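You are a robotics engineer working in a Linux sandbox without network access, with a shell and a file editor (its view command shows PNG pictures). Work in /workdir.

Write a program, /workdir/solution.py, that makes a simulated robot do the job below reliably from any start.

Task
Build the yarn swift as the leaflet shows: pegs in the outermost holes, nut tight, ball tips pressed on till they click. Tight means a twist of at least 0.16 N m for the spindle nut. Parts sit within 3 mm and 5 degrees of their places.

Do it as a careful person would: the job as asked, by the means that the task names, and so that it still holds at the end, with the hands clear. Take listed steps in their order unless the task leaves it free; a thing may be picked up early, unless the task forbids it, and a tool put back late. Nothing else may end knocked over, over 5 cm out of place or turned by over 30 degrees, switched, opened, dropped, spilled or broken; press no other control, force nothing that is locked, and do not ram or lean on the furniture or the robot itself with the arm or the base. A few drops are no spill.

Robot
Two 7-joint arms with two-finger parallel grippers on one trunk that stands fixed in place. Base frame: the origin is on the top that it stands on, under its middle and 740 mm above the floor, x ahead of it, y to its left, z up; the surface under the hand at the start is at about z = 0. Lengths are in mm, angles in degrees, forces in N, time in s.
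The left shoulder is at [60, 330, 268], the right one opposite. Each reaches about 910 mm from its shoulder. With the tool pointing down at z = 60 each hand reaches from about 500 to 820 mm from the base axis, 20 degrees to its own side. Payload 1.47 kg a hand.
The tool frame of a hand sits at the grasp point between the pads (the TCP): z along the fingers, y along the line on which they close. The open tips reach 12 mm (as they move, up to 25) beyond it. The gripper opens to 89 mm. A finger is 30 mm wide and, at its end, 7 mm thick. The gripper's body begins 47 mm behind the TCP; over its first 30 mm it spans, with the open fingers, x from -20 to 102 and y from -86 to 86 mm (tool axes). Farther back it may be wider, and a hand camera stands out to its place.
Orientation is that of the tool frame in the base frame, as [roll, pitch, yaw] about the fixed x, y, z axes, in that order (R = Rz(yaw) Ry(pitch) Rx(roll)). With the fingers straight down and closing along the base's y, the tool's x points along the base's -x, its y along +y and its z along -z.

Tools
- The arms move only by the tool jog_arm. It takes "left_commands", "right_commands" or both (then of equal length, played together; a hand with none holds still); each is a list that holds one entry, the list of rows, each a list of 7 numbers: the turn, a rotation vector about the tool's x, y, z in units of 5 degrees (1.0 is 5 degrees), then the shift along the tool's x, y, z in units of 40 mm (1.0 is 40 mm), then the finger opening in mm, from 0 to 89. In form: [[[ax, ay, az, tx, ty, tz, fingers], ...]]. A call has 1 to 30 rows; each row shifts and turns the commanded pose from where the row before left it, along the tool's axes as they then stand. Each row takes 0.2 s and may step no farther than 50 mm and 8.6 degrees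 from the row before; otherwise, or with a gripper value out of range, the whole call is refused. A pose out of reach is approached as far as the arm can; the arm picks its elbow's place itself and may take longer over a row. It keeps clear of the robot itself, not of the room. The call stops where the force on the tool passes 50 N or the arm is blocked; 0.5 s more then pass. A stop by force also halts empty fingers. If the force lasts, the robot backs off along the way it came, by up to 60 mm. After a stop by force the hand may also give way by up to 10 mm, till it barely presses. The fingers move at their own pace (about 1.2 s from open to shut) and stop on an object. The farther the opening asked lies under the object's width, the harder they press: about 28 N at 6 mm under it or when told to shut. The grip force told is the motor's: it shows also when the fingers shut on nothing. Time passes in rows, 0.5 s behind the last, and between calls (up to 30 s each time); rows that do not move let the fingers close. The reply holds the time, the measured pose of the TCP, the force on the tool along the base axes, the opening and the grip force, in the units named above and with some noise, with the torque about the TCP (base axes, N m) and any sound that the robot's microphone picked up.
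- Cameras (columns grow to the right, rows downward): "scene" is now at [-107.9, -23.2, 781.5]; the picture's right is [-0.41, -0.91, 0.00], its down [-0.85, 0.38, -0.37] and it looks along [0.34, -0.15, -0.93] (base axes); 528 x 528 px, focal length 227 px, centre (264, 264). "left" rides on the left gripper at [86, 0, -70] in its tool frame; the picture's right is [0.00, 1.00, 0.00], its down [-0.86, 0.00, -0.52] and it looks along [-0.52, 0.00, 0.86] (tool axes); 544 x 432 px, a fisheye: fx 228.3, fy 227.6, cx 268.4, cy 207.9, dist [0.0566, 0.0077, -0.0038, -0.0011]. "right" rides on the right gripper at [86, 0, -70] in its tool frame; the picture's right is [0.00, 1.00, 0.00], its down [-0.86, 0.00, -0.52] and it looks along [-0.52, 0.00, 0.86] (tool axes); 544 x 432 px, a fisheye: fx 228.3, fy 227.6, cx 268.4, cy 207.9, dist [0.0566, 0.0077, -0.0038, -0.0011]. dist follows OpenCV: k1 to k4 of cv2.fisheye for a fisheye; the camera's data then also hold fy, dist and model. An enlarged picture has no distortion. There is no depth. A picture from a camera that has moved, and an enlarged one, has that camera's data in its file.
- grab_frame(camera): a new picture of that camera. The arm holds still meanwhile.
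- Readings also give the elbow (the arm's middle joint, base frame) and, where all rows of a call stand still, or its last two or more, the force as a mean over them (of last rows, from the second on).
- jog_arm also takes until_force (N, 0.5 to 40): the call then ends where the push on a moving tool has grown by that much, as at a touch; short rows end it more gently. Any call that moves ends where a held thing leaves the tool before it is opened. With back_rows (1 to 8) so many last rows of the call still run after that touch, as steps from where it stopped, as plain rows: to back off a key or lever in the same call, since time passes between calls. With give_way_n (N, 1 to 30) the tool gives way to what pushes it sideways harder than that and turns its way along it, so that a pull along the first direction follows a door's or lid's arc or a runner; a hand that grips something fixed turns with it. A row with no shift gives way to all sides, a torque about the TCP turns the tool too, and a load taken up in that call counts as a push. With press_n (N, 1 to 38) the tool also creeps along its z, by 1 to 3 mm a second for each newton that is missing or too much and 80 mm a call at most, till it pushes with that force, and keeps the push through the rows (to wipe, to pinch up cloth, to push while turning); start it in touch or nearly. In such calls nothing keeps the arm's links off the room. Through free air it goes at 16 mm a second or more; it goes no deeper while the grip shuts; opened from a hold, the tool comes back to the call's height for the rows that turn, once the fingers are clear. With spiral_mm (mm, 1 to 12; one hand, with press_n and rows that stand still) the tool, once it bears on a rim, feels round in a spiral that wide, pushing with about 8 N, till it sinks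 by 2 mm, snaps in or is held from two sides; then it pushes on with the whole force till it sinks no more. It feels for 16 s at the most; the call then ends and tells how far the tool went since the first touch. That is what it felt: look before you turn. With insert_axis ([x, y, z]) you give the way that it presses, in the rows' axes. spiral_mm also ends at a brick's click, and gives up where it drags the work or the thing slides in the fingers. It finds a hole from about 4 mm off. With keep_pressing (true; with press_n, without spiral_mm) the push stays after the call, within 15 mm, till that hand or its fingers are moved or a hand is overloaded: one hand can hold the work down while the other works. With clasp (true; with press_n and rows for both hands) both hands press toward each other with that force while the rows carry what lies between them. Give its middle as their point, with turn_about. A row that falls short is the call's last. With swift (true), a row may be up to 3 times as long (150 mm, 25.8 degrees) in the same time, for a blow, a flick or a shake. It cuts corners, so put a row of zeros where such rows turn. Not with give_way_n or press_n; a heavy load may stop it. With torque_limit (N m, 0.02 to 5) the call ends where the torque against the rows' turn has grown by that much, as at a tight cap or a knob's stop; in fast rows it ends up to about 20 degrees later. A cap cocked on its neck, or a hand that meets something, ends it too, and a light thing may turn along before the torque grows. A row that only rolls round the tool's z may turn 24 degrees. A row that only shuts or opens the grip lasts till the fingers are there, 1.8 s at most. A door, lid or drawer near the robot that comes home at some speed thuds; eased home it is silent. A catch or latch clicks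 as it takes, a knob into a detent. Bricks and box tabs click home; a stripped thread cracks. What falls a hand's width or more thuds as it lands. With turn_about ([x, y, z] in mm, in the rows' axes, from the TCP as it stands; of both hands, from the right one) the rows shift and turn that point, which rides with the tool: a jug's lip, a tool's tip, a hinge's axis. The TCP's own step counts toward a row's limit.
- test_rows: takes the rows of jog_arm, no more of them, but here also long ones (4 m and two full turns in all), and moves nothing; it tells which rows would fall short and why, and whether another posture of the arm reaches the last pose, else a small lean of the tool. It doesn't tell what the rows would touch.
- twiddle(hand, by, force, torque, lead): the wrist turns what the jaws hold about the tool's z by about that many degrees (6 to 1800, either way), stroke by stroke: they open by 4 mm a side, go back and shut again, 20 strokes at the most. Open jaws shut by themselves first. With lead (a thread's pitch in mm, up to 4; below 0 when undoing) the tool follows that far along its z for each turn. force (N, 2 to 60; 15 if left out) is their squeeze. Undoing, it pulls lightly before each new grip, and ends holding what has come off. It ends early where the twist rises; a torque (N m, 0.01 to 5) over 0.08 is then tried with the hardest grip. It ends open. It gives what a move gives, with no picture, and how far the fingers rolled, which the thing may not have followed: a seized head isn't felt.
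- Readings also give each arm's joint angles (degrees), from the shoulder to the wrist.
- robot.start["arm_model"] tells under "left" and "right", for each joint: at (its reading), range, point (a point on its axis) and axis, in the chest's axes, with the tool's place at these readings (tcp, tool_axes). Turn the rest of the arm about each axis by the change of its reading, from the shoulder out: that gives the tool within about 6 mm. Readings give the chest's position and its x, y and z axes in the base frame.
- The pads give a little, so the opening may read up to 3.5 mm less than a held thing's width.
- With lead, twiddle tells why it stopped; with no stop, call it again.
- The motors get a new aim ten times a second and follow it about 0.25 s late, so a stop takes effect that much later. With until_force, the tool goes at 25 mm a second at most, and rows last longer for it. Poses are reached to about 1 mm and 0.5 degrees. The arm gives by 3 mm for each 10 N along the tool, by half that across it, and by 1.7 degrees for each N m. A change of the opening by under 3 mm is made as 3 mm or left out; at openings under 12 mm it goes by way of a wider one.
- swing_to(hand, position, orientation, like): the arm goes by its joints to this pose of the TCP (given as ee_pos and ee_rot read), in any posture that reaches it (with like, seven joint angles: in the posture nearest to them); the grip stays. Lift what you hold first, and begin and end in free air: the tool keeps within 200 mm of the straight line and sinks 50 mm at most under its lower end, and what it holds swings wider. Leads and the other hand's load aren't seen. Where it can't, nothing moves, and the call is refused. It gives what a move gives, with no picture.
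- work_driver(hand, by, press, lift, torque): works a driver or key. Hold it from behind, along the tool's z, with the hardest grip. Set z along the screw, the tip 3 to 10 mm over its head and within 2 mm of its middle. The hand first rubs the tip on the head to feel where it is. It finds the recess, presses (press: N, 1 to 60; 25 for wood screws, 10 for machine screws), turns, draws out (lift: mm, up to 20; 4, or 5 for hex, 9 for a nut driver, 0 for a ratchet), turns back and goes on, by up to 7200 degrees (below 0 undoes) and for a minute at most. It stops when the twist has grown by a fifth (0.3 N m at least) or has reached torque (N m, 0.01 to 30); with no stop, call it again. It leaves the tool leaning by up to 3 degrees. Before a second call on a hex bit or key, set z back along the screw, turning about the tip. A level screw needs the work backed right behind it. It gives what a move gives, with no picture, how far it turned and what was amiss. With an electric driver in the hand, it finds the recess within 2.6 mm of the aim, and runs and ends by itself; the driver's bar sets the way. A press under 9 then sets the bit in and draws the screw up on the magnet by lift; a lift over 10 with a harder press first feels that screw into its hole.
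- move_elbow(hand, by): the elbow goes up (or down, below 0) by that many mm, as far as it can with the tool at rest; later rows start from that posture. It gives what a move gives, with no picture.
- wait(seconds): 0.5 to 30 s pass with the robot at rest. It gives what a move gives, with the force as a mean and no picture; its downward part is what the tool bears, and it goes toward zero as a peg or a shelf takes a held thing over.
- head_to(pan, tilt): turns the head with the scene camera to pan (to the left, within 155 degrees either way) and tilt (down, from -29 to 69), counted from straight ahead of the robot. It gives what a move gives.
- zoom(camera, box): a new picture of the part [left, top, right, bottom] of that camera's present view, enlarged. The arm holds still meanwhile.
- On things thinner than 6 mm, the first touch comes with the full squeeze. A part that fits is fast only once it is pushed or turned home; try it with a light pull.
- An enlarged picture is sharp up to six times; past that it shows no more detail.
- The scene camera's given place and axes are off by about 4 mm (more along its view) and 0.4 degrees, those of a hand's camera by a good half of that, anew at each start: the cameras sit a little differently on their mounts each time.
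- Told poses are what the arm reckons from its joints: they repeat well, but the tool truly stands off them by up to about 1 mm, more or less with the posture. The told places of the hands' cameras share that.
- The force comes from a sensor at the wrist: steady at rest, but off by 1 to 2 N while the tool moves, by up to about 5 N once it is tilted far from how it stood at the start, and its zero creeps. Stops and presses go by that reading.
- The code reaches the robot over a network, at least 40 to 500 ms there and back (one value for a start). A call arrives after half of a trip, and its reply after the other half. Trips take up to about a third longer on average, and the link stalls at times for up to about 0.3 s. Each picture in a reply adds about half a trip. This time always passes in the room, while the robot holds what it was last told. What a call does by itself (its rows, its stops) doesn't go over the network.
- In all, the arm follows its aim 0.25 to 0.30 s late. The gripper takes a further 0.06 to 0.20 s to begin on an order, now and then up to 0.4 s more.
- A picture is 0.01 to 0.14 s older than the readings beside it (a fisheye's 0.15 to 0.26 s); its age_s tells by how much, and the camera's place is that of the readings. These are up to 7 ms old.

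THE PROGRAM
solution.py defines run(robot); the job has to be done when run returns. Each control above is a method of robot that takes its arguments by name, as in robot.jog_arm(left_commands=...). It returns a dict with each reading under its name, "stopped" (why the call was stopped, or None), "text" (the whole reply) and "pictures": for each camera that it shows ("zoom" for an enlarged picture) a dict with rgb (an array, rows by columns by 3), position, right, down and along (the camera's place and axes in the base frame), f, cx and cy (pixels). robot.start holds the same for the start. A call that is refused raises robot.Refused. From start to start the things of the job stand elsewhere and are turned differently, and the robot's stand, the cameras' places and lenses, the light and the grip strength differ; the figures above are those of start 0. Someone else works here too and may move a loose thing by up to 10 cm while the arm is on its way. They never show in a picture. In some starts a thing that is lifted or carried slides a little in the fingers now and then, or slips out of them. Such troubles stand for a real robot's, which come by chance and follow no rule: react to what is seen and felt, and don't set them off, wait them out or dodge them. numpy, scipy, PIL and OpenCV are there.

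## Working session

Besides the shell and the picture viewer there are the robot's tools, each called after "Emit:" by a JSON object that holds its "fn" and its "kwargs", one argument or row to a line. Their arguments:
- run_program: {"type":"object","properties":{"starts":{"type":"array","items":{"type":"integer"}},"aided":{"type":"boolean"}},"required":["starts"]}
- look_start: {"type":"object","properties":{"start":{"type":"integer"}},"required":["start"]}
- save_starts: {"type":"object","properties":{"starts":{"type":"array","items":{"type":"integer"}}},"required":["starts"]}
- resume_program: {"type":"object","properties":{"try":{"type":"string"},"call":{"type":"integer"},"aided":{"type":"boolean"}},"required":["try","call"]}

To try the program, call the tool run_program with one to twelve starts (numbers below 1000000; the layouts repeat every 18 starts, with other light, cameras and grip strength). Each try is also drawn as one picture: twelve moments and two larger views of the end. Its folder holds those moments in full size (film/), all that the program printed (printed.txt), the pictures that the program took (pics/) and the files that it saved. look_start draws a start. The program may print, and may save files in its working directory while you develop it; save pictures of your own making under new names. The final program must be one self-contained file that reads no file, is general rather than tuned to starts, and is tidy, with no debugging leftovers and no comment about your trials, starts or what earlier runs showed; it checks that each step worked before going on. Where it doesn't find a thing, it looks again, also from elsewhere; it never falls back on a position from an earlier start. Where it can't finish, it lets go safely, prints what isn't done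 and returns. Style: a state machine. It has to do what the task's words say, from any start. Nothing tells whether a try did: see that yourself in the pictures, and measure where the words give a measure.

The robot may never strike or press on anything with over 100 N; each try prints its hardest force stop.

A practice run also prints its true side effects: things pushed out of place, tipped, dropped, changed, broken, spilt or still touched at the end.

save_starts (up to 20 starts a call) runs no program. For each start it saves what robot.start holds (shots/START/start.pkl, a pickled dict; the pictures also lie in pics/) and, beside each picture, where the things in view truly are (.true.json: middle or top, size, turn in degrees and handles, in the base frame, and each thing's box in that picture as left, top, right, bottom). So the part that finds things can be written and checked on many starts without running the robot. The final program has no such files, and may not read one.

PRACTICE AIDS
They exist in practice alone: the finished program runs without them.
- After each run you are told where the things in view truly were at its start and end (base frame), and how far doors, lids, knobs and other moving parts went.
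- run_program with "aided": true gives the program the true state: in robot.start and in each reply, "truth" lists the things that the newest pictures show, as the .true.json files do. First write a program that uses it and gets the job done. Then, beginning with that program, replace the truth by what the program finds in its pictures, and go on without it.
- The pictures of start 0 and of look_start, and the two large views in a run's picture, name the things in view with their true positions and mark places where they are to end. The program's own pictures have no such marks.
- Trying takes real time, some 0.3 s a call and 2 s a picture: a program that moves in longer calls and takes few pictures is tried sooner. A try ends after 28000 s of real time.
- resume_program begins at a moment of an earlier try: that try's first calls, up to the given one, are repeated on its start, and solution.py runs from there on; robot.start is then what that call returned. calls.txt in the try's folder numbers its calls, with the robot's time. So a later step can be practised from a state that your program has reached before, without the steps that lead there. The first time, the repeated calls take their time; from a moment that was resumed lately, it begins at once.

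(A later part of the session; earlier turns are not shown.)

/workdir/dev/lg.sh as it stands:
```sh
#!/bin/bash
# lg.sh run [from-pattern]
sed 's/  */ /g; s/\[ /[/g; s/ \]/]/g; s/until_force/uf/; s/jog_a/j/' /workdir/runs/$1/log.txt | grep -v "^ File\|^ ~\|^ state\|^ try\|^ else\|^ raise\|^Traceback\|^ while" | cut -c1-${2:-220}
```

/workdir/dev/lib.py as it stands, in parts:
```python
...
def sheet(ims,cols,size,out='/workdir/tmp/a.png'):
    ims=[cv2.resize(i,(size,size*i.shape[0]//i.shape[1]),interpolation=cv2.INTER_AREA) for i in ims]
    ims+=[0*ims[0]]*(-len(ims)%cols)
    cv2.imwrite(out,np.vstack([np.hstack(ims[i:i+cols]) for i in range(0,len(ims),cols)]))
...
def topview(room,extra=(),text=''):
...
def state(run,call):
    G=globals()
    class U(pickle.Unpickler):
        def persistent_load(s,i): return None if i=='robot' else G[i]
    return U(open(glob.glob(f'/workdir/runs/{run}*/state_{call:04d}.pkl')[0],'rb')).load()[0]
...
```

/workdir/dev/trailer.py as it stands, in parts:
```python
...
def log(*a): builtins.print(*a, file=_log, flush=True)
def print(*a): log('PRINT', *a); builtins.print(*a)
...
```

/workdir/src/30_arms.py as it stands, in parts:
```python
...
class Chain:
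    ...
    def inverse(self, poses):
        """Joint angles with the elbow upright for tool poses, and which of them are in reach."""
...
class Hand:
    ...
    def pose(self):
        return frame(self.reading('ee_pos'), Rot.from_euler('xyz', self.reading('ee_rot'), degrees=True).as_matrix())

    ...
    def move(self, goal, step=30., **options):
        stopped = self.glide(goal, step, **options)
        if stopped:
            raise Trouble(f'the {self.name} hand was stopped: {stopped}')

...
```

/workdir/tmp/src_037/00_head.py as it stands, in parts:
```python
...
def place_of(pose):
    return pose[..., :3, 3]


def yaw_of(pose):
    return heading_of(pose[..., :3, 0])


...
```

```bash
cd /workdir && python3 - <<'E'
import glob,re,collections
C=collections.Counter(); M=collections.Counter(); n=0
for d in sorted(glob.glob('runs/0[234]*_start*')):
    try: t=open(d+'/log.txt').read()
    except: continue
    if 'STATE survey call 0' not in t: continue
    n+=1
    for b in t.split('STATE ')[1:]:
        h=b.split('\n')[0].split()
        if 'held thing left' in b or 'has left the fingers' in b: C[(int(h[4]),' '.join(h[5:]),h[0])]+=1
        if 'not where it was seen' in b or 'did not close' in b: M[(int(h[4]),h[0])]+=1
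print(n,sorted(C.items())); print(sorted(M.items()))
E
dev/lg.sh 040_start86 200 | grep -v "fit_rest\|^PRINT" | grep -B30 -A3 "^TROUBLE.*219 N"; echo; dev/lg.sh 040_start76 200 | grep -v "^PRINT" | grep -B34 -A3 "^TROUBLE.*63 N"; echo;  dev/lg.sh 040_start82 200 | grep -v "fit_rest\|^PRINT" | grep -m1 -B14 -A4 "hardest"
```

```text
65 [((0, 'base', 'bring'), 1), ((0, 'base', 'pick'), 1), ((1, 'foot', 'bring'), 1), ((1, 'foot', 'pick'), 6), ((2, 'spacer', 'bring'), 1), ((2, 'spacer', 'pick'), 2), ((2, 'spacer', 'thread_on'), 1), ((3, 'washer', 'pick'), 1), ((4, 'lower arm', 'bring'), 2), ((5, 'upper arm', 'bring'), 1), ((5, 'upper arm', 'pick'), 1), ((6, 'washer', 'bring'), 2), ((6, 'washer', 'pick'), 3), ((7, 'nut', 'bring'), 2), ((7, 'nut', 'pick'), 3), ((12, 'ball', 'bring'), 1), ((14, 'ball', 'bring'), 2)]
[((0, 'approach'), 11), ((1, 'approach'), 3), ((2, 'approach'), 7), ((2, 'pick'), 4), ((3, 'pick'), 4), ((6, 'approach'), 2), ((6, 'pick'), 5), ((7, 'approach'), 1), ((7, 'pick'), 1), ((9, 'approach'), 3), ((10, 'approach'), 2), ((10, 'drag'), 1), ((11, 'approach'), 34), ((14, 'pick'), 1), ((15, 'approach'), 1)]
 push F 2.2 h 5.5 [-0.3 -0.9] 
 463 1011s j l 2 [452.6 143.3 197.] [177.6 4.2 -75.4] F [0.2 -0.2 4.] T [-2 -1 -1] w 0.0 22.0
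 push F 3.8 h 3.9 [0.2 -0.9] 
 464 1013s j l 2 [453.7 143.7 195.4] [177.6 4.4 -75.4] F [0.1 -0.6 6.9] T [0 -3 0] w 0.0 21.6
 push F 6.7 h 3.5 [0.8 -0.] 
 465 1014s j l 2 [453.3 142.9 193.8] [177.5 4.4 -75.5] F [-0.2 -0.7 7.8] T [1 -6 0] w 0.0 21.7
 push F 7.6 h 2.2 [0.3 -0.8] 
 466 1016s j l 2 [454. 142.8 190.9] [177.5 4.6 -75.5] F [0.4 -0.5 9.3] T [-7 0 0] w 0.0 22.4
 push F 9.1 h -0.0 [0.9 -0.8] 
 467 1017s j l 2 [453.4 143.2 189.] [177.5 4.5 -75.5] F [0. -0.9 10.5] T [-2 -5 -1] w 0.0 21.8
 push F 10.3 h -1.6 [0.3 -0.3] 
 468 1019s j l 2 [454. 142.7 187.3] [177.1 4.9 -75.5] F [-0.6 -0.4 13.6] T [-4 3 0] w 0.0 21.2
 push F 13.4 h -2.0 [0.4 -0.3] 
 469 1020s j l 2 [454.3 142.2 186.1] [177.1 4.8 -75.5] F [-1.3 -1. 16.6] T [-1 -2 -1] w 0.0 22.5
 push F 16.4 h -2.1 [0.2 -0.4] 
 470 1022s j l 2 [454.6 141.7 185.1] [177.2 5.3 -75.6] F [-1.7 -0.7 18.5] T [0 4 -1] w 0.0 22.5
 push F 18.3 h -2.3 [0.3 -0.6] 
 471 1025s j l 12 [442.5 153. 209.8] [179.8 0. -75.5] F [-0.3 -0.1 -0.4] T [3 -5 -1] w 0.0 22.8
 472 1027s j l 3 [442.8 152.7 239.9] [179.9 -0.1 -75.6] F [-0.2 0. 0.] T [2 -3 -1] w 0.0 22.6
STATE check call 472 built 10 peg
 473 1029s j l 2 [442.8 152.7 239.6] [179.9 0. -75.6] F [-0.4 0.1 0.] T [0 -7 -1] w 25.8 0.1
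 474 1030s j l 1 [442.7 152.4 237.1] [179.8 0. -75.6] F [-0.4 0. 0.4] T [2 -6 -1] w 25.8 0.1
 fit 94 check sup 0.82 n 69 at [441.3 153.3 88.] d [-0.5 -2. 0.] [0. 0. 0.]
STATE tick_off call 475 built 10 peg
STATE choose call 475 built 11 peg
 476 1034s swing l [422.4 443.1 412.7] [179.8 0. -7.9] F [-0.3 -0.1 -0.1] T [3 -4 0] w 25.8 0.1
 477 1036s swing l [184.5 545.8 560.2] [179.7 -0.4 60.3] F [-0.4 0.1 0.1] T [2 -5 -1] w 25.8 0.1
STATE approach call 477 built 11 peg
 478 1040s swing l [394.6 389.8 290.6] [-173.4 9.7 -14.5] F [-0.5 0. 0.1] T [1 -7 -3] w 25.8 0.0
 479 1042s swing l [320. 143.5 122.4] [-178.2 20.1 -90.9] F [-0.4 0.1 0.] T [-2 -4 -5] w 25.8 0.2 stops so far: 1, the hardest at 219 N stopped (left hand): the force on the tool passed its limit at 2
TROUBLE the left arm was stopped: stopped (left hand): the force on the tool passed its limit at 219 N (the readings are from after the stop); the commanded pose is now the measured one
STATE recover call 479 built 11 peg
 480 1043s j l 1 [320.5 143.9 122.8] [-178.1 19.9 -90.7] F [-0.1 0.1 0.] T [-2 -1 -4] w 25.8 0.0 stops so far: 1, the hardest at 219 N
STATE search call 480 built 11 

STATE recover call 29 built 0 base
 30 60s j r 1 [343.5 -342.1 191.] [179.9 14.9 13.4] F [-0.4 -0.4 -0.2] T [6 -5 -1] w 40.3 0.1
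STATE search call 30 built 0 
 31 62s swing r [310.3 -342.4 430.6] [-179.9 -0.2 -0.1] F [0.3 -0.1 -0.2] T [1 5 0] w 40.3 0.1
STATE plan_site call 32 built 0 
STATE choose call 32 built 0 
STATE approach call 32 built 0 base
 33 70s swing r [236.3 -306.9 155.8] [179.9 15.1 8.5] F [0.2 0. 0.1] T [1 1 0] w 40.3 0.0
 34 71s j r 2 [236.2 -306.8 155.6] [179.9 15.1 8.5] F [0. -0.1 0.1] T [3 -1 -1] w 22.3 0.1
 fit 6 fit_rest sup 0.22 n 544 at [224.9 -306.3 0.] d [1.1 5.1 0.] [0. 0. -0.1]
 fit 7 fit_rest sup 0.20 n 427 at [220.7 -327.6 19.8] d [6.8 -0. -9.5] [-0. 0.3 0.]
 fit 8 fit_rest sup 0.61 n 425 at [239.1 -307. 19.8] d [-2. 0. 1.8] [-0. 0.1 0.]
 fit 9 fit_rest sup 0.20 n 374 at [225.5 -284.2 19.8] d [-6.9 0. -12.2] [-0. 0.1 0.]
 fit 10 fit_rest sup 0.42 n 503 at [217.4 -303.8 19.8] d [2.8 0. -1.8] [-0. 0.1 0.]
STATE plan_site call 35 built 0 base
STATE choose call 35 built 0 base
 36 78s swing r [184.7 -546.9 560.4] [-179.8 -0.2 -60.1] F [-0.1 -0.2 -0.1] T [3 -1 0] w 22.3 0.0
STATE approach call 36 built 0 base
 37 82s swing r [201.5 -302.8 100.2] [179.7 33.1 -6.2] F [-0.1 0. -0.1] T [1 -1 -2] w 22.3 0.0
 38 83s j r 2 [201.9 -303. 100.5] [179.8 33. -6.3] F [0.1 -0.4 -0.3] T [6 3 -4] w 22.3 0.0
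 fit 11 fit_rest sup 0.31 n 352 at [231.2 -307.7 0.] d [-3.2 1.5 0.] [0. 0. 0.4]
 fit 12 fit_rest sup 0.78 n 286 at [239.1 -307.2 19.8] d [0.1 0. 0.] [-0. 0. 0.]
 fit 13 fit_rest sup 0.29 n 410 at [217.2 -278.8 19.8] d [-13.9 0. -14.6] [0. -0.2 -0.]
 fit 14 fit_rest sup 0.39 n 367 at [217.2 -304.8 19.8] d [-0.2 0. -0.] [-0. 0. 0.]
 fit 15 fit_rest sup 0.18 n 417 at [210.8 -327.3 19.8] d [14.9 0. -12.2] [0. -0.4 -0.]
STATE pick call 39 built 0 base
 40 85s j r 1 [201.5 -303. 76.] [179.8 33.1 -6.3] F [-0.2 -0.2 -0.1] T [3 -2 -1] w 22.3 0.1
 41 87s j r 6 {'uf': 8} [201.9 -303.2 40.8] [179.8 33.1 -6.3] F [0.1 0. 0.] T [-1 1 0] w 22.3 0.1
 42 88s j r 1 [202. -303.1 42.6] [179.8 33. -6.3] F [-0.5 0.5 -0.5] T [-6 -2 3] w 22.3 0.2
 43 89s j r 2 [201.4 -303.1 34.8] [179.8 33. -6.3] F [-0.3 0.1 1.1] T [0 -10 1] w 22.3 0.0
 44 90s j r 3 [201.5 -303.1 34.6] [180. 32.4 -6.1] F [-6.2 0.4 21.] T [-9 -48 4] w 22.3 0.1
 45 92s j r 2 [202.2 -302.9 30.6] [179.9 32.8 -6.3] F [0.5 -1.7 4.] T [-8 -5 3] w 8.1 25.1
 46 94s j r 6 [201.4 -303.1 50.6] [-180. 31.2 -6.4] F [1.5 0.3 -16.8] T [-13 -106 -6] w 8.1 24.8
 47 95s j r 4 [198.4 -303.1 64.4] [-179.9 27.3 -6.8] F [-0.2 0.1 -1.8] T [-1 2 0] w 8.1 24.9 stops so far: 1, the hardest at 63 N stopped in row 4 (right hand): the force on the tool passed its limit 
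TROUBLE the right hand was stopped: stopped in row 4 (right hand): the force on the tool passed its limit at 63 N (the readings are from after the stop); the commanded pose is now the measured one
STATE recover call 47 built 0 base
 48 97s j r 7 [192.8 -301.9 82.4] [-179.3 22.4 -7.2] F [1.3 0.9 -1.] T [-13 12 3] w 8.1 24.7 stops so far: 2, the hardest at 63 N stopped in row 7 (right hand): the force on the tool passed its limit 
STATE bring call 48 built 0 base

STATE plan_site call 36 built 0 base
STATE choose call 36 built 0 base
 37 83s swing l [329.5 370.7 370.6] [-179.9 7.4 8.9] F [0.1 -0.6 -0.8] T [12 2 -3] w 22.4 0.1
 38 85s swing l [184.6 546.5 560.1] [179.7 -0.1 60.3] F [0.2 0. -0.1] T [1 3 -2] w 22.4 0.1
STATE approach call 38 built 0 base
 39 88s swing l [347.4 371.4 327.7] [176. 16.5 20.1] F [0.4 -0.7 -1.4] T [8 10 -7] w 22.4 0.0
 40 90s swing l [169.2 208.8 100.7] [179.8 32.9 -12.3] F [-0.5 -1.8 -1.6] T [25 7 -17] w 22.4 0.1
 41 92s j l 2 [169.4 209. 100.9] [179.7 32.9 -12.3] F [-0.4 -1.8 -1.7] T [26 8 -17] w 22.4 0.0
STATE pick call 42 built 0 base
 43 94s j l 1 [169. 208.3 75.5] [-179.8 33.1 -12.] F [0. -1.7 -1.3] T [24 9 -14] w 22.4 0.0
 44 96s j l 6 {'uf': 8} [168.4 208.1 40.1] [-179.8 33.1 -12.1] F [0. -1.7 -1.1] T [24 9 -16] w 22.4 0.1
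 45 97s j l 1 [168.4 207.9 42.6] [-179.8 33. -12.] F [-0.2 -1.7 -1.4] T [24 7 -15] w 22.4 0.1
 46 98s j l 2 [168.8 208. 34.9] [-179.9 33. -12.1] F [-0.1 -1.5 -0.5] T [19 4 -13] w 22.4 0.0
 47 99s j l 3 [168.7 208. 34.7] [180. 32.5 -12.1] F [-5.1 1.3 19.] T [-3 -32 -11] w 22.4 0.1
 48 101s j l 2 [169.3 208.2 31.] [-179.6 32.6 -11.8] F [0.2 -1.9 -1.3] T [23 13 -18] w 8.1 28.0 stops so far: 1, the hardest at 50 N stopped in row 1 (left hand): the force on the tool passed its limi
 49 103s j l 7 [169.5 207.7 55.5] [-179.6 32.6 -11.7] F [-0.1 -2. -2.] T [26 12 -19] w 8.1 27.7 stops so far: 1, the hardest at 50 N
 50 105s j l 4 [168.7 207.7 101.2] [-179.5 32.7 -11.7] F [-0.2 -1.7 -3.8] T [25 17 -16] w 8.1 27.8 stops so far: 1, the hardest at 50 N
STATE bring call 50 built 0 base
 51 106s swing l [224.9 155.3 200.6] [179. 31.3 21.9] F [0.7 -1.3 -3.6] T [9 21 -14] w 8.1 28.3 stops so far: 1, the hardest at 50 N
```

```bash
cd /workdir && dev/lg.sh 040_start86 170 | grep -v "fit_rest\|^PRINT" | awk '/STATE search call 480/,/STATE push_in/' | grep -v " j l [0-9]* \[" | head -120; python3 - <<'E'
exec(open('/workdir/dev/lib.py').read())
j=state('040_start86',477); j2=state('040_start86',479); h=j2.hands[0]
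print(place_of(j.move.pick),yaw_of(j.move.pick),place_of(j.part.pose),j.part.pose[:3,2],j.move.score,j.aside,j.move.drags,j.room.leeway)
print(h.joints,h.trail,h.chain.inverse(h.pose))
sheet([topview(j.room)],1,1240,'/workdir/tmp/b.png')
E
grep -n "^479\|^478" -A3 runs/040_start86/calls.txt | cut -c1-400
```

```text
STATE search call 480 built 11 
 481 1047s swing l [309.9 143.8 429.5] [180. 0.1 -0.2] F [-0.4 0.2 0.1] T [-1 -7 -1] w 25.8 0.1 stops so far: 1, the hardest at 219 N
STATE measure_swift call 482 built 11 
 484 1053s swing l [301.8 295.3 199.7] [179.9 0.1 -45.3] F [0.1 -0.4 0.2] T [7 1 -1] w 69.9 0.0 stops so far: 1, the hardest at 219 N
 fit 95 measure_swift sup 0.50 n 304 at [300.8 296.9 70.] d [-1.5 0.4 0.] [0. 0. -0.2]
STATE square_cross call 485 built 11 
STATE choose call 485 built 11 
 486 1057s swing l [184.8 546.1 560.5] [180. 0. 60.1] F [-0.3 -0.2 0.1] T [5 -5 -1] w 69.9 0.0 stops so far: 1, the hardest at 219 N
STATE approach call 486 built 11 peg
 487 1072s swing l [384.6 350.9 343.2] [179.4 15.1 6.7] F [-0.4 -0.1 0.] T [2 -6 0] w 69.9 0.0 stops so far: 1, the hardest at 219 N
 488 1076s swing l [208.8 139. 120.8] [-179.9 29.9 -44.7] F [-0.3 0.3 -0.4] T [-2 -1 -2] w 69.9 0.1 stops so far: 1, the hardest at 219 N
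STATE measure_swift call 490 built 11 peg
 492 1083s swing l [301.8 295.8 200.3] [180. 0.1 -45.6] F [0. -0.2 -0.2] T [5 -1 0] w 69.5 0.1 stops so far: 1, the hardest at 219 N
 fit 100 measure_swift sup 0.51 n 306 at [300.7 297. 70.] d [-1.6 0.4 0.] [0. 0. -0.3]
STATE square_cross call 493 built 11 peg
STATE choose call 493 built 11 peg
 494 1088s swing l [185.3 547. 560.5] [179.8 -0.1 59.9] F [0.1 0.3 -0.7] T [-1 0 -1] w 69.5 0.0 stops so far: 1, the hardest at 219 N
STATE approach call 494 built 11 peg
 495 1102s swing l [399.2 355.1 379.8] [177.8 15.1 12.4] F [-0.5 -0.1 -0.3] T [3 -7 2] w 69.5 0.1 stops so far: 1, the hardest at 219 N
 496 1105s swing l [208.5 140. 120.8] [-179.8 30. -29.9] F [0. -0.1 -0.4] T [4 4 -2] w 69.5 0.1 stops so far: 1, the hardest at 219 N
STATE drag call 498 built 11 peg
 501 1115s j l 8 {'uf': 6} [208.2 140.1 58.4] [-179.8 30. -29.9] F [-0.7 -0.3 0.] T [4 -8 -5] w 0.0 21.2 stops so far: 1, the hardest at 219 N
 502 1119s j l 15 {'uf': 3.0} [207.5 140.1 45.9] [-179.8 30. -29.9] F [-0.6 -0.3 0.1] T [5 -5 -4] w 0.0 22.3 stops so far: 1, the hardest at 219 N stopped in row 14 (lef
 504 1123s j l 12 {'uf': 15} [235.5 146.7 47.2] [179.8 30.4 -30.2] F [-1.1 -0.2 0.4] T [3 -10 -6] w 0.0 21.3 stops so far: 1, the hardest at 219 N stopped in row 10 (lef
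TROUBLE the left hand was stopped: stopped in row 10 (left hand): the force on the tool changed by as much as was asked; the commanded pose now lies on the row's line, as
STATE recover call 504 built 11 peg
STATE search call 506 built 11 
 507 1131s swing l [310. 147.3 430.3] [179.7 0. 0.2] F [-0.1 -0.2 -0.2] T [5 -1 0] w 28.1 0.1 stops so far: 1, the hardest at 219 N
STATE measure_swift call 508 built 11 
 510 1137s swing l [301.1 296. 199.8] [180. -0.1 -45.8] F [-0.3 -0.3 -0.1] T [6 -6 0] w 69.9 0.0 stops so far: 1, the hardest at 219 N
 fit 105 measure_swift sup 0.50 n 304 at [300.8 297. 70.] d [-1.6 0.5 0.] [0. 0. -0.2]
STATE square_cross call 511 built 11 
STATE choose call 511 built 11 
 512 1141s swing l [184.7 546.6 560.6] [179.9 -0.1 60.] F [-0.5 -0.3 -0.1] T [5 -6 0] w 69.9 0.1 stops so far: 1, the hardest at 219 N
STATE approach call 512 built 11 peg
 513 1157s swing l [380.8 358.5 349.5] [-179.9 0.2 -0.3] F [-0.4 0.2 -0.1] T [-1 -7 0] w 69.9 0.1 stops so far: 1, the hardest at 219 N
 514 1159s swing l [224.6 140.2 115.5] [-179.9 0.2 -60.1] F [-0.4 0.1 -0.2] T [0 -7 0] w 69.9 0.1 stops so far: 1, the hardest at 219 N
STATE measure_swift call 516 built 11 peg
 518 1167s swing l [301.7 295.9 199.5] [180. -0.3 -45.9] F [-0.5 -0.1 -0.7] T [4 -8 1] w 69.5 0.0 stops so far: 1, the hardest at 219 N
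 fit 110 measure_swift sup 0.49 n 298 at [300.6 297.1 70.] d [-1.8 0.4 0.] [0. 0. -0.2]
STATE square_cross call 519 built 11 peg
STATE choose call 519 built 11 peg
 520 1171s swing l [184.8 546.6 560.4] [179.8 0. 60.] F [0.1 -0.3 -0.7] T [7 1 0] w 69.5 0.1 stops so far: 1, the hardest at 219 N
STATE approach call 520 built 11 peg
 521 1176s swing l [254.8 158.1 99.8] [179.8 -44.8 -147.6] F [-0.1 0.1 -0.1] T [3 0 7] w 69.5 0.1 stops so far: 1, the hardest at 219 N
STATE pick call 523 built 11 peg
 525 1183s j l 6 {'uf': 8} [256. 157.4 57.] [179.3 -44.9 -147.7] F [-0.5 -0.6 3.4] T [31 1 7] w 28.1 0.6 stops so far: 1, the hardest at 219 N stopped in row 5 (left
TROUBLE the left hand was stopped: stopped in row 5 (left hand): the force on the tool changed by as much as was asked; the commanded pose now lies on the row's line, as 
STATE recover call 525 built 11 peg
STATE search call 526 built 11 
 527 1191s swing l [309.7 157.3 430.] [-180. 0. -0.1] F [-0.1 0.4 0.1] T [-5 -1 -1] w 28.1 0.0 stops so far: 1, the hardest at 219 N
STATE measure_swift call 528 built 11 
 530 1197s swing l [301.3 295.6 200.1] [-180. 0.1 -45.5] F [-0.1 -0.1 0.2] T [3 -3 0] w 69.5 0.0 stops so far: 1, the hardest at 219 N
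 fit 115 measure_swift sup 0.48 n 306 at [301. 297.2 70.] d [-1.6 0.7 0.] [0. 0. 0.1]
STATE square_cross call 531 built 11 
STATE choose call 531 built 11 
 532 1201s swing l [184.9 546.5 560.5] [179.7 -0.1 60.] F [0.1 0.3 -0.4] T [-3 1 -1] w 69.5 0.0 stops so far: 1, the hardest at 219 N
STATE approach call 532 built 11 peg
 533 1217s swing l [381. 357.4 349.9] [179.9 0.3 -0.2] F [-0.3 0. -0.2] T [1 -5 0] w 69.5 0.1 stops so far: 1, the hardest at 219 N
 534 1219s swing l [224.7 139.1 116.1] [-179.9 0. -60.] F [-0.3 0.1 -0.4] T [1 -5 0] w 69.5 0.0 stops so far: 1, the hardest at 219 N
STATE measure_swift call 536 built 11 peg
 538 1226s swing l [301.9 296.1 200.] [179.7 -0.2 -46.2] F [-0.1 0.2 -0.3] T [-1 -2 1] w 70.3 0.0 stops so far: 1, the hardest at 219 N
 fit 120 measure_swift sup 0.48 n 301 at [301.2 297.2 70.] d [-1.5 0.9 0.] [0. 0. -0.3]
STATE square_cross call 539 built 11 peg
STATE choose call 539 built 11 peg
 540 1231s swing l [184.6 546. 560.8] [179.9 -0.1 60.2] F [0. 0. 0.] T [1 -1 0] w 70.3 0.0 stops so far: 1, the hardest at 219 N
STATE approach call 540 built 11 peg
 541 1236s swing l [254.6 158.7 99.6] [179.8 -45. -147.5] F [0.2 -0.1 -0.3] T [4 4 4] w 70.3 0.0 stops so far: 1, the hardest at 219 N
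STATE pick call 543 built 11 peg
 545 1242s j l 6 {'uf': 8} [255.7 157. 57.] [179.3 -44.7 -147.5] F [-0.3 -0.6 2.3] T [22 3 7] w 27.7 0.0 stops so far: 1, the hardest at 219 N stopped in row 5 (left
TROUBLE the left hand was stopped: stopped in row 5 (left hand): the force on the tool changed by as much as was asked; the commanded pose now lies on the row's line, as 
STATE recover call 545 built 11 peg
STATE search call 546 built 11 
 547 1250s swing l [309.8 157.8 430.1] [-179.9 0.1 -0.1] F [0.1 0.1 -0.5] T [-2 0 -1] w 27.7 0.1 stops so far: 1, the hardest at 219 N
STATE measure_swift call 548 built 11 
 550 1256s swing l [301.4 296. 200.] [-179.8 0. -46.4] F [0.5 -0.4 -0.2] T [7 6 0] w 70.3 0.1 stops so far: 1, the hardest at 219 N
 fit 125 measure_swift sup 0.47 n 302 at [301.2 297. 70.] d [-1.3 0.7 0.] [0. 0. -0.1]
STATE square_cross call 551 built 11 
STATE choose call 551 built 11 
 552 1260s swing l [184.5 546.8 560.3] [180. -0.2 60.1] F [-0.1 0.3 -0.9] T [-2 -1 0] w 70.3 0.1 stops so far: 1, the hardest at 219 N
STATE approach call 552 built 11 peg
 553 1276s swing l [381.2 358.9 349.5] [-179.9 0.2 0.] F [0.2 0. -0.5] T [2 3 0] w 70.3 0.0 stops so far: 1, the hardest at 219 N
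 554 1279s swing l [225.1 140.2 116.3] [-179.9 -0.2 -60.] F [-0.1 0.1 -0.4] T [0 -2 1] w 70.3 0.1 stops so far: 1, the hardest at 219 N
STATE measure_swift call 556 built 11 peg
 558 1286s swing l [301.4 296. 200.2] [-180. -0.2 -46.8] F [0. 0. -0.4] T [2 0 1] w 69.9 0.0 stops so far: 1, the hardest at 219 N
 fit 130 measure_swift sup 0.48 n 304 at [301.2 296.9 70.] d [-1.2 0.6 0.] [0. 0. -0.2]
STATE square_cross call 559 built 11 peg
STATE choose call 559 built 11 peg
 560 1291s swing l [184.7 546.6 560.3] [179.9 -0.1 60.1] F [0.2 -0.3 -0.2] T [6 3 0] w 69.9 0.1 stops so far: 1, the hardest at 219 N
STATE approach call 560 built 11 peg
 561 1306s swing l [380.5 359. 349.4] [179.8 0.2 -0.1] F [-0.1 0. -0.3] T [1 -1 0] w 69.9 0.1 stops so far: 1, the hardest at 219 N
 562 1308s swing l [225. 139.7 115.7] [180. 0.2 -60.] F [0. -0.1 -0.4] T [2 0 0] w 69.9 0.0 stops so far: 1, the hardest at 219 N
STATE drag call 564 built 11 peg
 567 1318s j l 8 {'uf': 6} [225.3 139.7 53.7] [179.9 0.2 -60.] F [0.2 -0.1 -0.4] T [3 3 0] w 0.0 22.6 stops so far: 1, the hardest at 219 N
 568 1322s j l 15 {'uf': 3.0} [225.2 140.4 42.2] [179.9 0.2 -60.] F [0.2 0. -0.5] T [1 2 0] w 0.0 22.5 stops so far: 1, the hardest at 219 N stopped in row 15 (lef
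 570 1326s j l 12 {'uf': 15} [248.9 145.7 42.8] [179.9 0.2 -59.9] F [-0.6 0.4 4.] T [3 -5 2] w 0.0 22.5 stops so far: 1, the hardest at 219 N stopped in row 9 (left
TROUBLE the left hand was stopped: stopped in row 9 (left hand): the force on the tool changed by as much as was asked; the commanded pose now lies on the row's line, as 
STATE recover call 570 built 11 peg
STATE search call 572 built 11 
 573 1335s swing l [310.2 145.9 430.1] [179.8 -0.2 0.] F [0.4 -0.1 -0.4] T [2 5 0] w 28.1 0.0 stops so far: 1, the hardest at 219 N
STATE measure_swift call 574 built 11 
 576 1341s swing l [301.2 296. 199.3] [-180. 0. -46.5] F [0. -0.2 -0.1] T [4 1 0] w 69.5 0.1 stops so far: 1, the hardest at 219 N
 fit 135 measure_swift sup 0.47 n 304 at [301.7 296.7 70.] d [-0.8 0.9 0.] [0. 0. -0.3]
STATE square_cross call 577 built 11 
STATE choose call 577 built 11 
 578 1345s swing l [184.2 546.2 560.4] [-179.9 -0.2 60.2] F [-0.1 -0.6 -0.2] T [10 -1 0] w 69.5 0.0 stops so far: 1, the hardest at 219 N
STATE approach call 578 built 11 peg
 579 1348s swing l [396.7 375.1 331.6] [169.7 16. 35.5] F [-0.2 0.2 -0.4] T [0 -4 5] w 69.5 0.2 stops so far: 1, the hardest at 219 N
 580 1350s swing l [256.7 151.5 100.6] [-179.9 33. 32.2] F [0.3 -0.1 0.1] T [4 3 3] w 69.5 0.1 stops so far: 1, the hardest at 219 N
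STATE measure_swift call 582 built 11 peg
 584 1358s swing l [301. 295.9 199.8] [180. 0.1 -46.7] F [-0.3 0. -0.6] T [2 -5 0] w 69.9 0.0 stops so far: 1, the hardest at 219 N
 fit 140 measure_swift sup 0.51 n 304 at [301. 297. 70.] d [-1.4 0.6 0.] [0. 0. -0.2]
STATE square_cross call 585 built 11 peg
STATE choose call 585 built 11 peg
 586 1362s swing l [184.3 546.5 560.3] [179.7 0. 59.9] F [0.3 0. -0.4] T [2 4 0] w 69.9 0.0 stops so far: 1, the hardest at 219 N
STATE approach call 586 built 11 peg
 587 1365s swing l [395.8 365.7 331.4] [169.2 16. 34.7] F [0.3 -0.3 0.] T [7 2 2] w 69.9 0.1 stops so far: 1, the hardest at 219 N
 588 1367s swing l [245.4 144.4 99.9] [-179.9 32.9 31.3] F [0. 0.3 -0.4] T [-1 3 7] w 69.9 0.1 stops so far: 1, the hardest at 219 N
STATE pick call 590 built 11 peg
 592 1374s j l 6 {'uf': 8} [247.4 143.9 70.3] [179.8 32.1 31.6] F [-0.6 -0.5 1.1] T [15 -16 4] w 28.1 0.0 stops so far: 1, the hardest at 219 N stopped in row 3 (left
[289.41 121.09  30.12] -101.78676470588236 [280.8   79.81  14.23] [ 0.2   0.98 -0.08] 29.559008765996424 True False 0.0
[ 44.2  -9.7   1.1 145.5 -18.   58.5 -34.6] [array([-58. , -24.7,  -1.2,  81.9,  -0.3, 122.4,   1. ]), array([ -3.68, -21.43,   0.  , 127.23,  -9.45,  81.41, -16.9 ]), array([ 51.69,  -8.4 ,  -0.  , 148.46, -18.76,  54.57, -37.19])] (array([[ 45.29,  -9.68,  -0.  , 145.46, -18.24,  58.62, -34.41]]), array([ True]))
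478:478 1039.8 s swing_to
479:479 1042.1 s swing_to
480-480 1043.4 s jog_arm
481-481 1046.9 s swing_to
482-482 1047.4 s zoom
```

View /workdir/tmp/b.png

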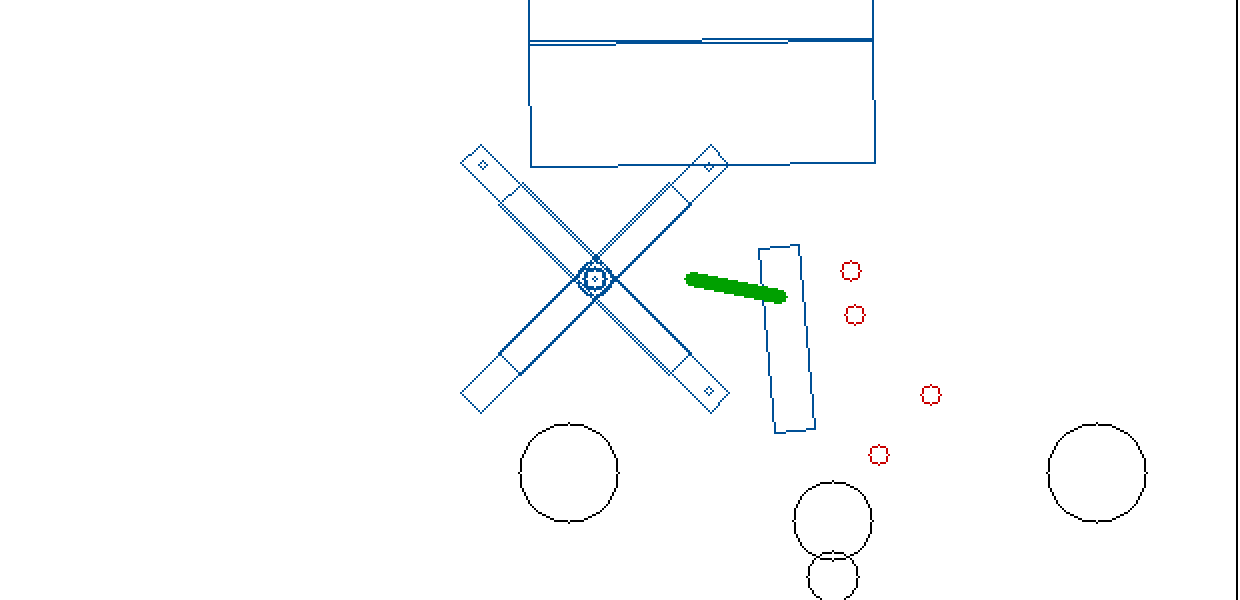

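```bash
cd /workdir && cp -r src tmp/src_040 && wc -l src/* && cat src/00_head.py src/10_parts.py
```

```text
  116 src/00_head.py
  180 src/10_parts.py
  319 src/20_vision.py
  273 src/30_arms.py
  230 src/40_room.py
  284 src/50_plan.py
  636 src/60_job.py
 2038 total
"""Builds the yarn swift as its leaflet shows.

Lengths are in mm, angles in degrees, forces in N. A pose is a 4 x 4 matrix. A part's own frame
lies in the middle of its underside (a peg's under its collar), z up and x along a bar.
"""
import math
from collections import namedtuple
from contextlib import suppress
from copy import copy
from itertools import islice, product

import cv2
import numpy as np
from scipy.optimize import least_squares
from scipy.sparse.csgraph import dijkstra
from scipy.spatial.transform import Rotation as Rot


class Trouble(Exception):
    """A step did not go as it should."""


# ---------------------------------------------------------------- geometry

UP = np.array([0., 0., 1.])


def norm(v):
    return np.linalg.norm(v, axis=-1)


def dot(a, b):
    return np.sum(a * b, -1)


def unit(v):
    return v / np.maximum(norm(v), 1e-9)[..., None]


def wrap(deg, period=360.):
    return (deg + period / 2) % period - period / 2


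def lattice(*ranges):
    """A row for each combination of the values."""
    return np.stack(np.meshgrid(*ranges), -1).reshape(-1, len(ranges))


def flat(deg):
    """Level unit vector(s) at a heading."""
    a = np.radians(deg)
    return np.stack([np.cos(a), np.sin(a), np.zeros_like(a)], -1)


def heading_of(v):
    return np.degrees(np.arctan2(v[..., 1], v[..., 0]))


def frame(place=(0, 0, 0), axes=np.eye(3)):
    place, axes = np.asarray(place, float), np.asarray(axes, float)
    pose = np.zeros(np.broadcast_shapes(place.shape[:-1], axes.shape[:-2]) + (4, 4))
    pose[..., :3, :3], pose[..., :3, 3], pose[..., 3, 3] = axes, place, 1
    return pose


def upright(place, yaw=0.):
    ahead = flat(np.asarray(yaw, float))
    return frame(place, np.stack([ahead, np.cross(UP, ahead), UP + 0 * ahead], -1))


def downward(place, heading, lean=0.):
    """Tool pose: fingers down, the camera toward heading, the wrist leaning that way by lean."""
    heading, lean = np.broadcast_arrays(np.asarray(heading, float), np.radians(lean))
    ahead, c, s = flat(heading), np.cos(lean)[..., None], np.sin(lean)[..., None]
    return frame(place, np.stack([ahead * c - UP * s, flat(heading - 90), -UP * c - ahead * s], -1))


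def nudge(six):
    """Pose from a shift and a rotation vector."""
    return frame(six[:3], Rot.from_rotvec(six[3:], degrees=True).as_matrix())


def shifted(pose, by):
    return frame(pose[..., :3, 3] + by, pose[..., :3, :3])


def raised(pose, by):
    return shifted(pose, UP * by)


def carry(pose, points):
    return np.asarray(points, float) @ pose[:3, :3].T + pose[:3, 3]


def place_of(pose):
    return pose[..., :3, 3]


def yaw_of(pose):
    return heading_of(pose[..., :3, 0])


def tilt_of(pose):
    return math.degrees(math.acos(np.clip(pose[2, 2], -1, 1)))


def turn_between(a, b):
    return Rot.from_matrix(a[:3, :3].T @ b[:3, :3]).as_rotvec(degrees=True)


def between(a, b, share):
    turn = Rot.from_rotvec(turn_between(a, b) * share, degrees=True).as_matrix()
    return frame(place_of(a) + (place_of(b) - place_of(a)) * share, a[:3, :3] @ turn)


inv = np.linalg.inv


# ---------------------------------------------------------------- shapes of the parts

def ring(centre, radius):
    rim = flat(np.linspace(0, 360, int(np.clip(5 * radius, 24, 64)), endpoint=False))
    return np.asarray(centre, float) + radius * rim, np.cross(UP, rim)


def stretch(a, b, spacing=3.):
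    a, b = np.asarray(a, float), np.asarray(b, float)
    count = max(2, int(norm(b - a) / spacing))
    shares = (np.arange(count)[:, None] + .5) / count
    return a + shares * (b - a), np.tile(unit(b - a), (count, 1))


class Drum(namedtuple('Drum', 'z0 r0 z1 r1 rims', defaults=('both',))):
    """A round solid about z; rims names the ends that show as edges."""

    def edges(self, eye):
        found = [ring((0, 0, z), r) for z, r, end in ((self.z0, self.r0, 'bottom'), (self.z1, self.r1, 'top'))
                 if self.rims in ('both', end)]
        grazing = (self.r0 + (self.r1 - self.r0) * (eye[2] - self.z0) / (self.z1 - self.z0)) / max(norm(eye[:2]), 1e-6)
        if abs(grazing) < .9 and self.z1 - self.z0 > 4:
            for side in flat(heading_of(eye) + np.array([1, -1]) * math.degrees(math.acos(grazing))):
                found.append(stretch(side * self.r0 + UP * self.z0, side * self.r1 + UP * self.z1, 2.))
        return found

    def holds(self, p):
        radius = np.interp(p[..., 2], (self.z0, self.z1), (self.r0, self.r1))
        return (p[..., 2] > self.z0) & (p[..., 2] < self.z1) & (norm(p[..., :2]) < radius - .05)


class Globe(namedtuple('Globe', 'z radius')):
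    """A ball, cut off at z = 0."""

    def edges(self, eye):
        view = eye - UP * self.z
        near = self.radius / norm(view)
        across = unit(np.cross(view, [.01, 1, 0]))
        axes = np.stack([across, np.cross(unit(view), across), unit(view)])
        points, tangents = ring((0, 0, self.radius * near), self.radius * math.sqrt(1 - near ** 2))
        points = points @ axes + UP * self.z
        return [(points[points[:, 2] > 0], (tangents @ axes)[points[:, 2] > 0])]

    def holds(self, p):
        return (p[..., 2] > 0) & (norm(p - UP * self.z) < self.radius - .3)


class Block(namedtuple('Block', 'x0 x1 width z0 z1')):
    """A stretch of a bar."""

    def edges(self, eye):
        half = self.width / 2
        found = [stretch((self.x0, y, z), (self.x1, y, z)) for y in (-half, half) for z in (self.z0, self.z1)]
        return found + [stretch((x, -half, self.z1), (x, half, self.z1), 1.5) for x in (self.x0, self.x1)]

    def holds(self, p):
        return ((p[..., 0] > self.x0) & (p[..., 0] < self.x1) & (abs(p[..., 1]) < self.width / 2)
                & (p[..., 2] > self.z0) & (p[..., 2] < self.z1))


class Bore(namedtuple('Bore', 'x z radius')):
    """The mouth of a hole."""

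    def edges(self, eye):
        return [ring((self.x, 0, self.z), self.radius)]

    def holds(self, p):
        return np.zeros(p.shape[:-1], bool)


class Notch(namedtuple('Notch', 'x width z')):
    """Two edges across a bar, x from its middle."""

    def edges(self, eye):
        half = self.width / 2 - 3
        return [stretch((x, -half, self.z), (x, half, self.z), 1.5) for x in (-self.x, self.x)]

    def holds(self, p):
        return np.zeros(p.shape[:-1], bool)


def bar(length, width, height, notch_up, holes=()):
    """A bar with chamfered edges; its middle hole comes last."""
    end, face, notch, mouth = length / 2, width - .4, width / 2 + .3, width / 2 + 1.8
    holes = [Bore(side * x, height, 5.15) for x in holes for side in (-1, 1)]
    if not notch_up:
        return [Block(-end, end, face, 0, height), *holes, Bore(0, height, 5.15)]
    return [Block(-end, -mouth, face, 0, height), Block(mouth, end, face, 0, height), Notch(notch, width, height - 1.5),
            Block(-notch, notch, face, 0, height / 2), *holes, Bore(0, height / 2, 5.15)]


def bored(height, side, face, hole):
    """The top of a turned part: its chamfer and its countersunk hole."""
    return [Drum(height - 1, side, height, face, 'top'), Bore(0, height, hole + 1), Bore(0, height - 1, hole)]


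SPINDLE_TOP = 115.
SPINDLE = [Drum(95, 4.09, SPINDLE_TOP - 1.5, 4.09, 'none'), Drum(SPINDLE_TOP - 1.5, 4.09, SPINDLE_TOP, 3.05, 'top')]
PEG_TOP, PEG_SHOULDER, PEG_STEM = 99.5, 89.5, 16.
STUD = [Drum(PEG_SHOULDER, 3.85, PEG_TOP - 1.6, 3.85, 'none'), Drum(PEG_TOP - 1.6, 3.85, PEG_TOP, 2.85, 'top')]
PEG_HOLES = (120., 160., 200.)
PEG_RADIUS = PEG_HOLES[-1]
RACK_PLACES = (-84., -28., 28., 84.)

# The room that a thing takes: length, width, lowest and highest z. A round thing has no length.
Kind = namedtuple('Kind', 'patch length width bottom top solids')
KINDS = {
    'base': Kind('foot', 300, 40, 0, 22, [*bar(300, 40, 22, True)[:-1], Drum(22, 4.09, 95, 4.09, 'none'), *SPINDLE]),
    'foot': Kind('foot', 300, 40, 0, 22, bar(300, 40, 22, False)),
    'lower arm': Kind('arm', 440, 34, 0, 18, bar(440, 34, 18, True, PEG_HOLES)),
    'upper arm': Kind('arm', 440, 34, 0, 18, bar(440, 34, 18, False, PEG_HOLES)),
    'spacer': Kind('spacer', 0, 45, 0, 40, [Drum(0, 22, 12, 22, 'bottom'), Drum(12, 22, 39, 17.1, 'none'),
                                            Bore(0, 0, 5.5), *bored(39.6, 17.1, 16.2, 4.5)]),
    'washer': Kind('washer', 0, 32, 0, 8, [Drum(0, 16, 6.6, 16, 'bottom'), *bored(7.6, 16, 15.55, 4.45)]),
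    'nut': Kind('nut', 0, 29, 0, 14, [Drum(0, 9, 4, 9), Drum(4, 14.7, 13, 14.7, 'bottom'),
                                      Bore(0, 0, 5.3), *bored(14, 14.7, 14.2, 4.3)]),
    'ball': Kind('ball', 0, 28, 0, 24, [Globe(10, 13.6), Drum(0, 9.8, 4, 12.2, 'bottom'),
                                        Bore(0, 0, 5.2), Bore(0, 1, 4.1)]),
    'peg': Kind('peg', 0, 14, -PEG_STEM, PEG_TOP, [Drum(-PEG_STEM, 4.8, 0, 4.8, 'none'), Drum(0, 14, 3.5, 14),
                                                   Drum(6, 6.85, PEG_SHOULDER, 6.85, 'top'), *STUD]),
    'rack': Kind('rack', 232, 50, 0, 22, None),
    'leaflet': Kind('leaflet', 430, 10, 0, 263, None),
}
KIT = ('lower arm', 'upper arm', 'base', 'foot', 'leaflet', 'rack', 'spacer', 'nut',
       *['washer'] * 2, *['ball'] * 4, *['peg'] * 4)
# Bars that look alike from afar; the first has its notch up.
TWINS = {'arm': ('lower arm', 'upper arm'), 'foot': ('base', 'foot')}
# The tilts at which a part can come to rest on the table.
RESTS = {'base': (0, 90), 'spacer': (0, 100, 180), 'nut': (0, 90, 180), 'ball': (0, 112, 145, 180), 'peg': (94.5,)}


def resting(name, tilt):
    """The pose of a part that rests on the table with its middle over the origin and its top tilted toward x."""
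    kind = KINDS[name]
    if not tilt:
        return np.eye(4)
    pose = nudge([0, 0, 0, 0, tilt, 0]) @ upright(-UP * (kind.bottom + kind.top) / 2, 90 * bool(kind.length))
    eye = carry(inv(pose), (0, 999, 0))
    points = np.vstack([edge for solid in kind.solids for edge, _ in solid.edges(eye)])
    return raised(pose, -carry(pose, points)[:, 2].min())


class Part:
    """A thing of the kit. pose is None while it is missing; misses are the places where it was sought in vain."""

    def __init__(self, name, pose=None):
        self.name, self.pose, self.fitted, self.misses = name, pose, False, []

    @property
    def kind(self):
        return KINDS[self.name]

    @property
    def fallen(self):
        return self.pose is not None and tilt_of(self.pose) > 45

    @property
    def rest(self):
        """The part's pose in a level frame under its middle."""
        return resting(self.name, tilt_of(self.pose) * self.fallen)

    @property
    def ground(self):
        """That level frame, on the table."""
        level = self.pose @ inv(self.rest)
        return upright(place_of(level) * [1, 1, 0], yaw_of(level))

    def lose(self):
        if self.pose is not None:
            self.misses.append(self.pose)
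        self.pose, self.fitted = None, False

    def find(self, ground):
        """Notes where the part was sighted. The rack's ends look alike, so it has turned as little as it can."""
        if self.name == 'rack' and self.misses:
            before = yaw_of(self.misses[-1])
            ground = upright(place_of(ground), before + wrap(yaw_of(ground) - before, 180))
        self.pose = ground @ resting(self.name, RESTS.get(self.name, (0,))[0])
```

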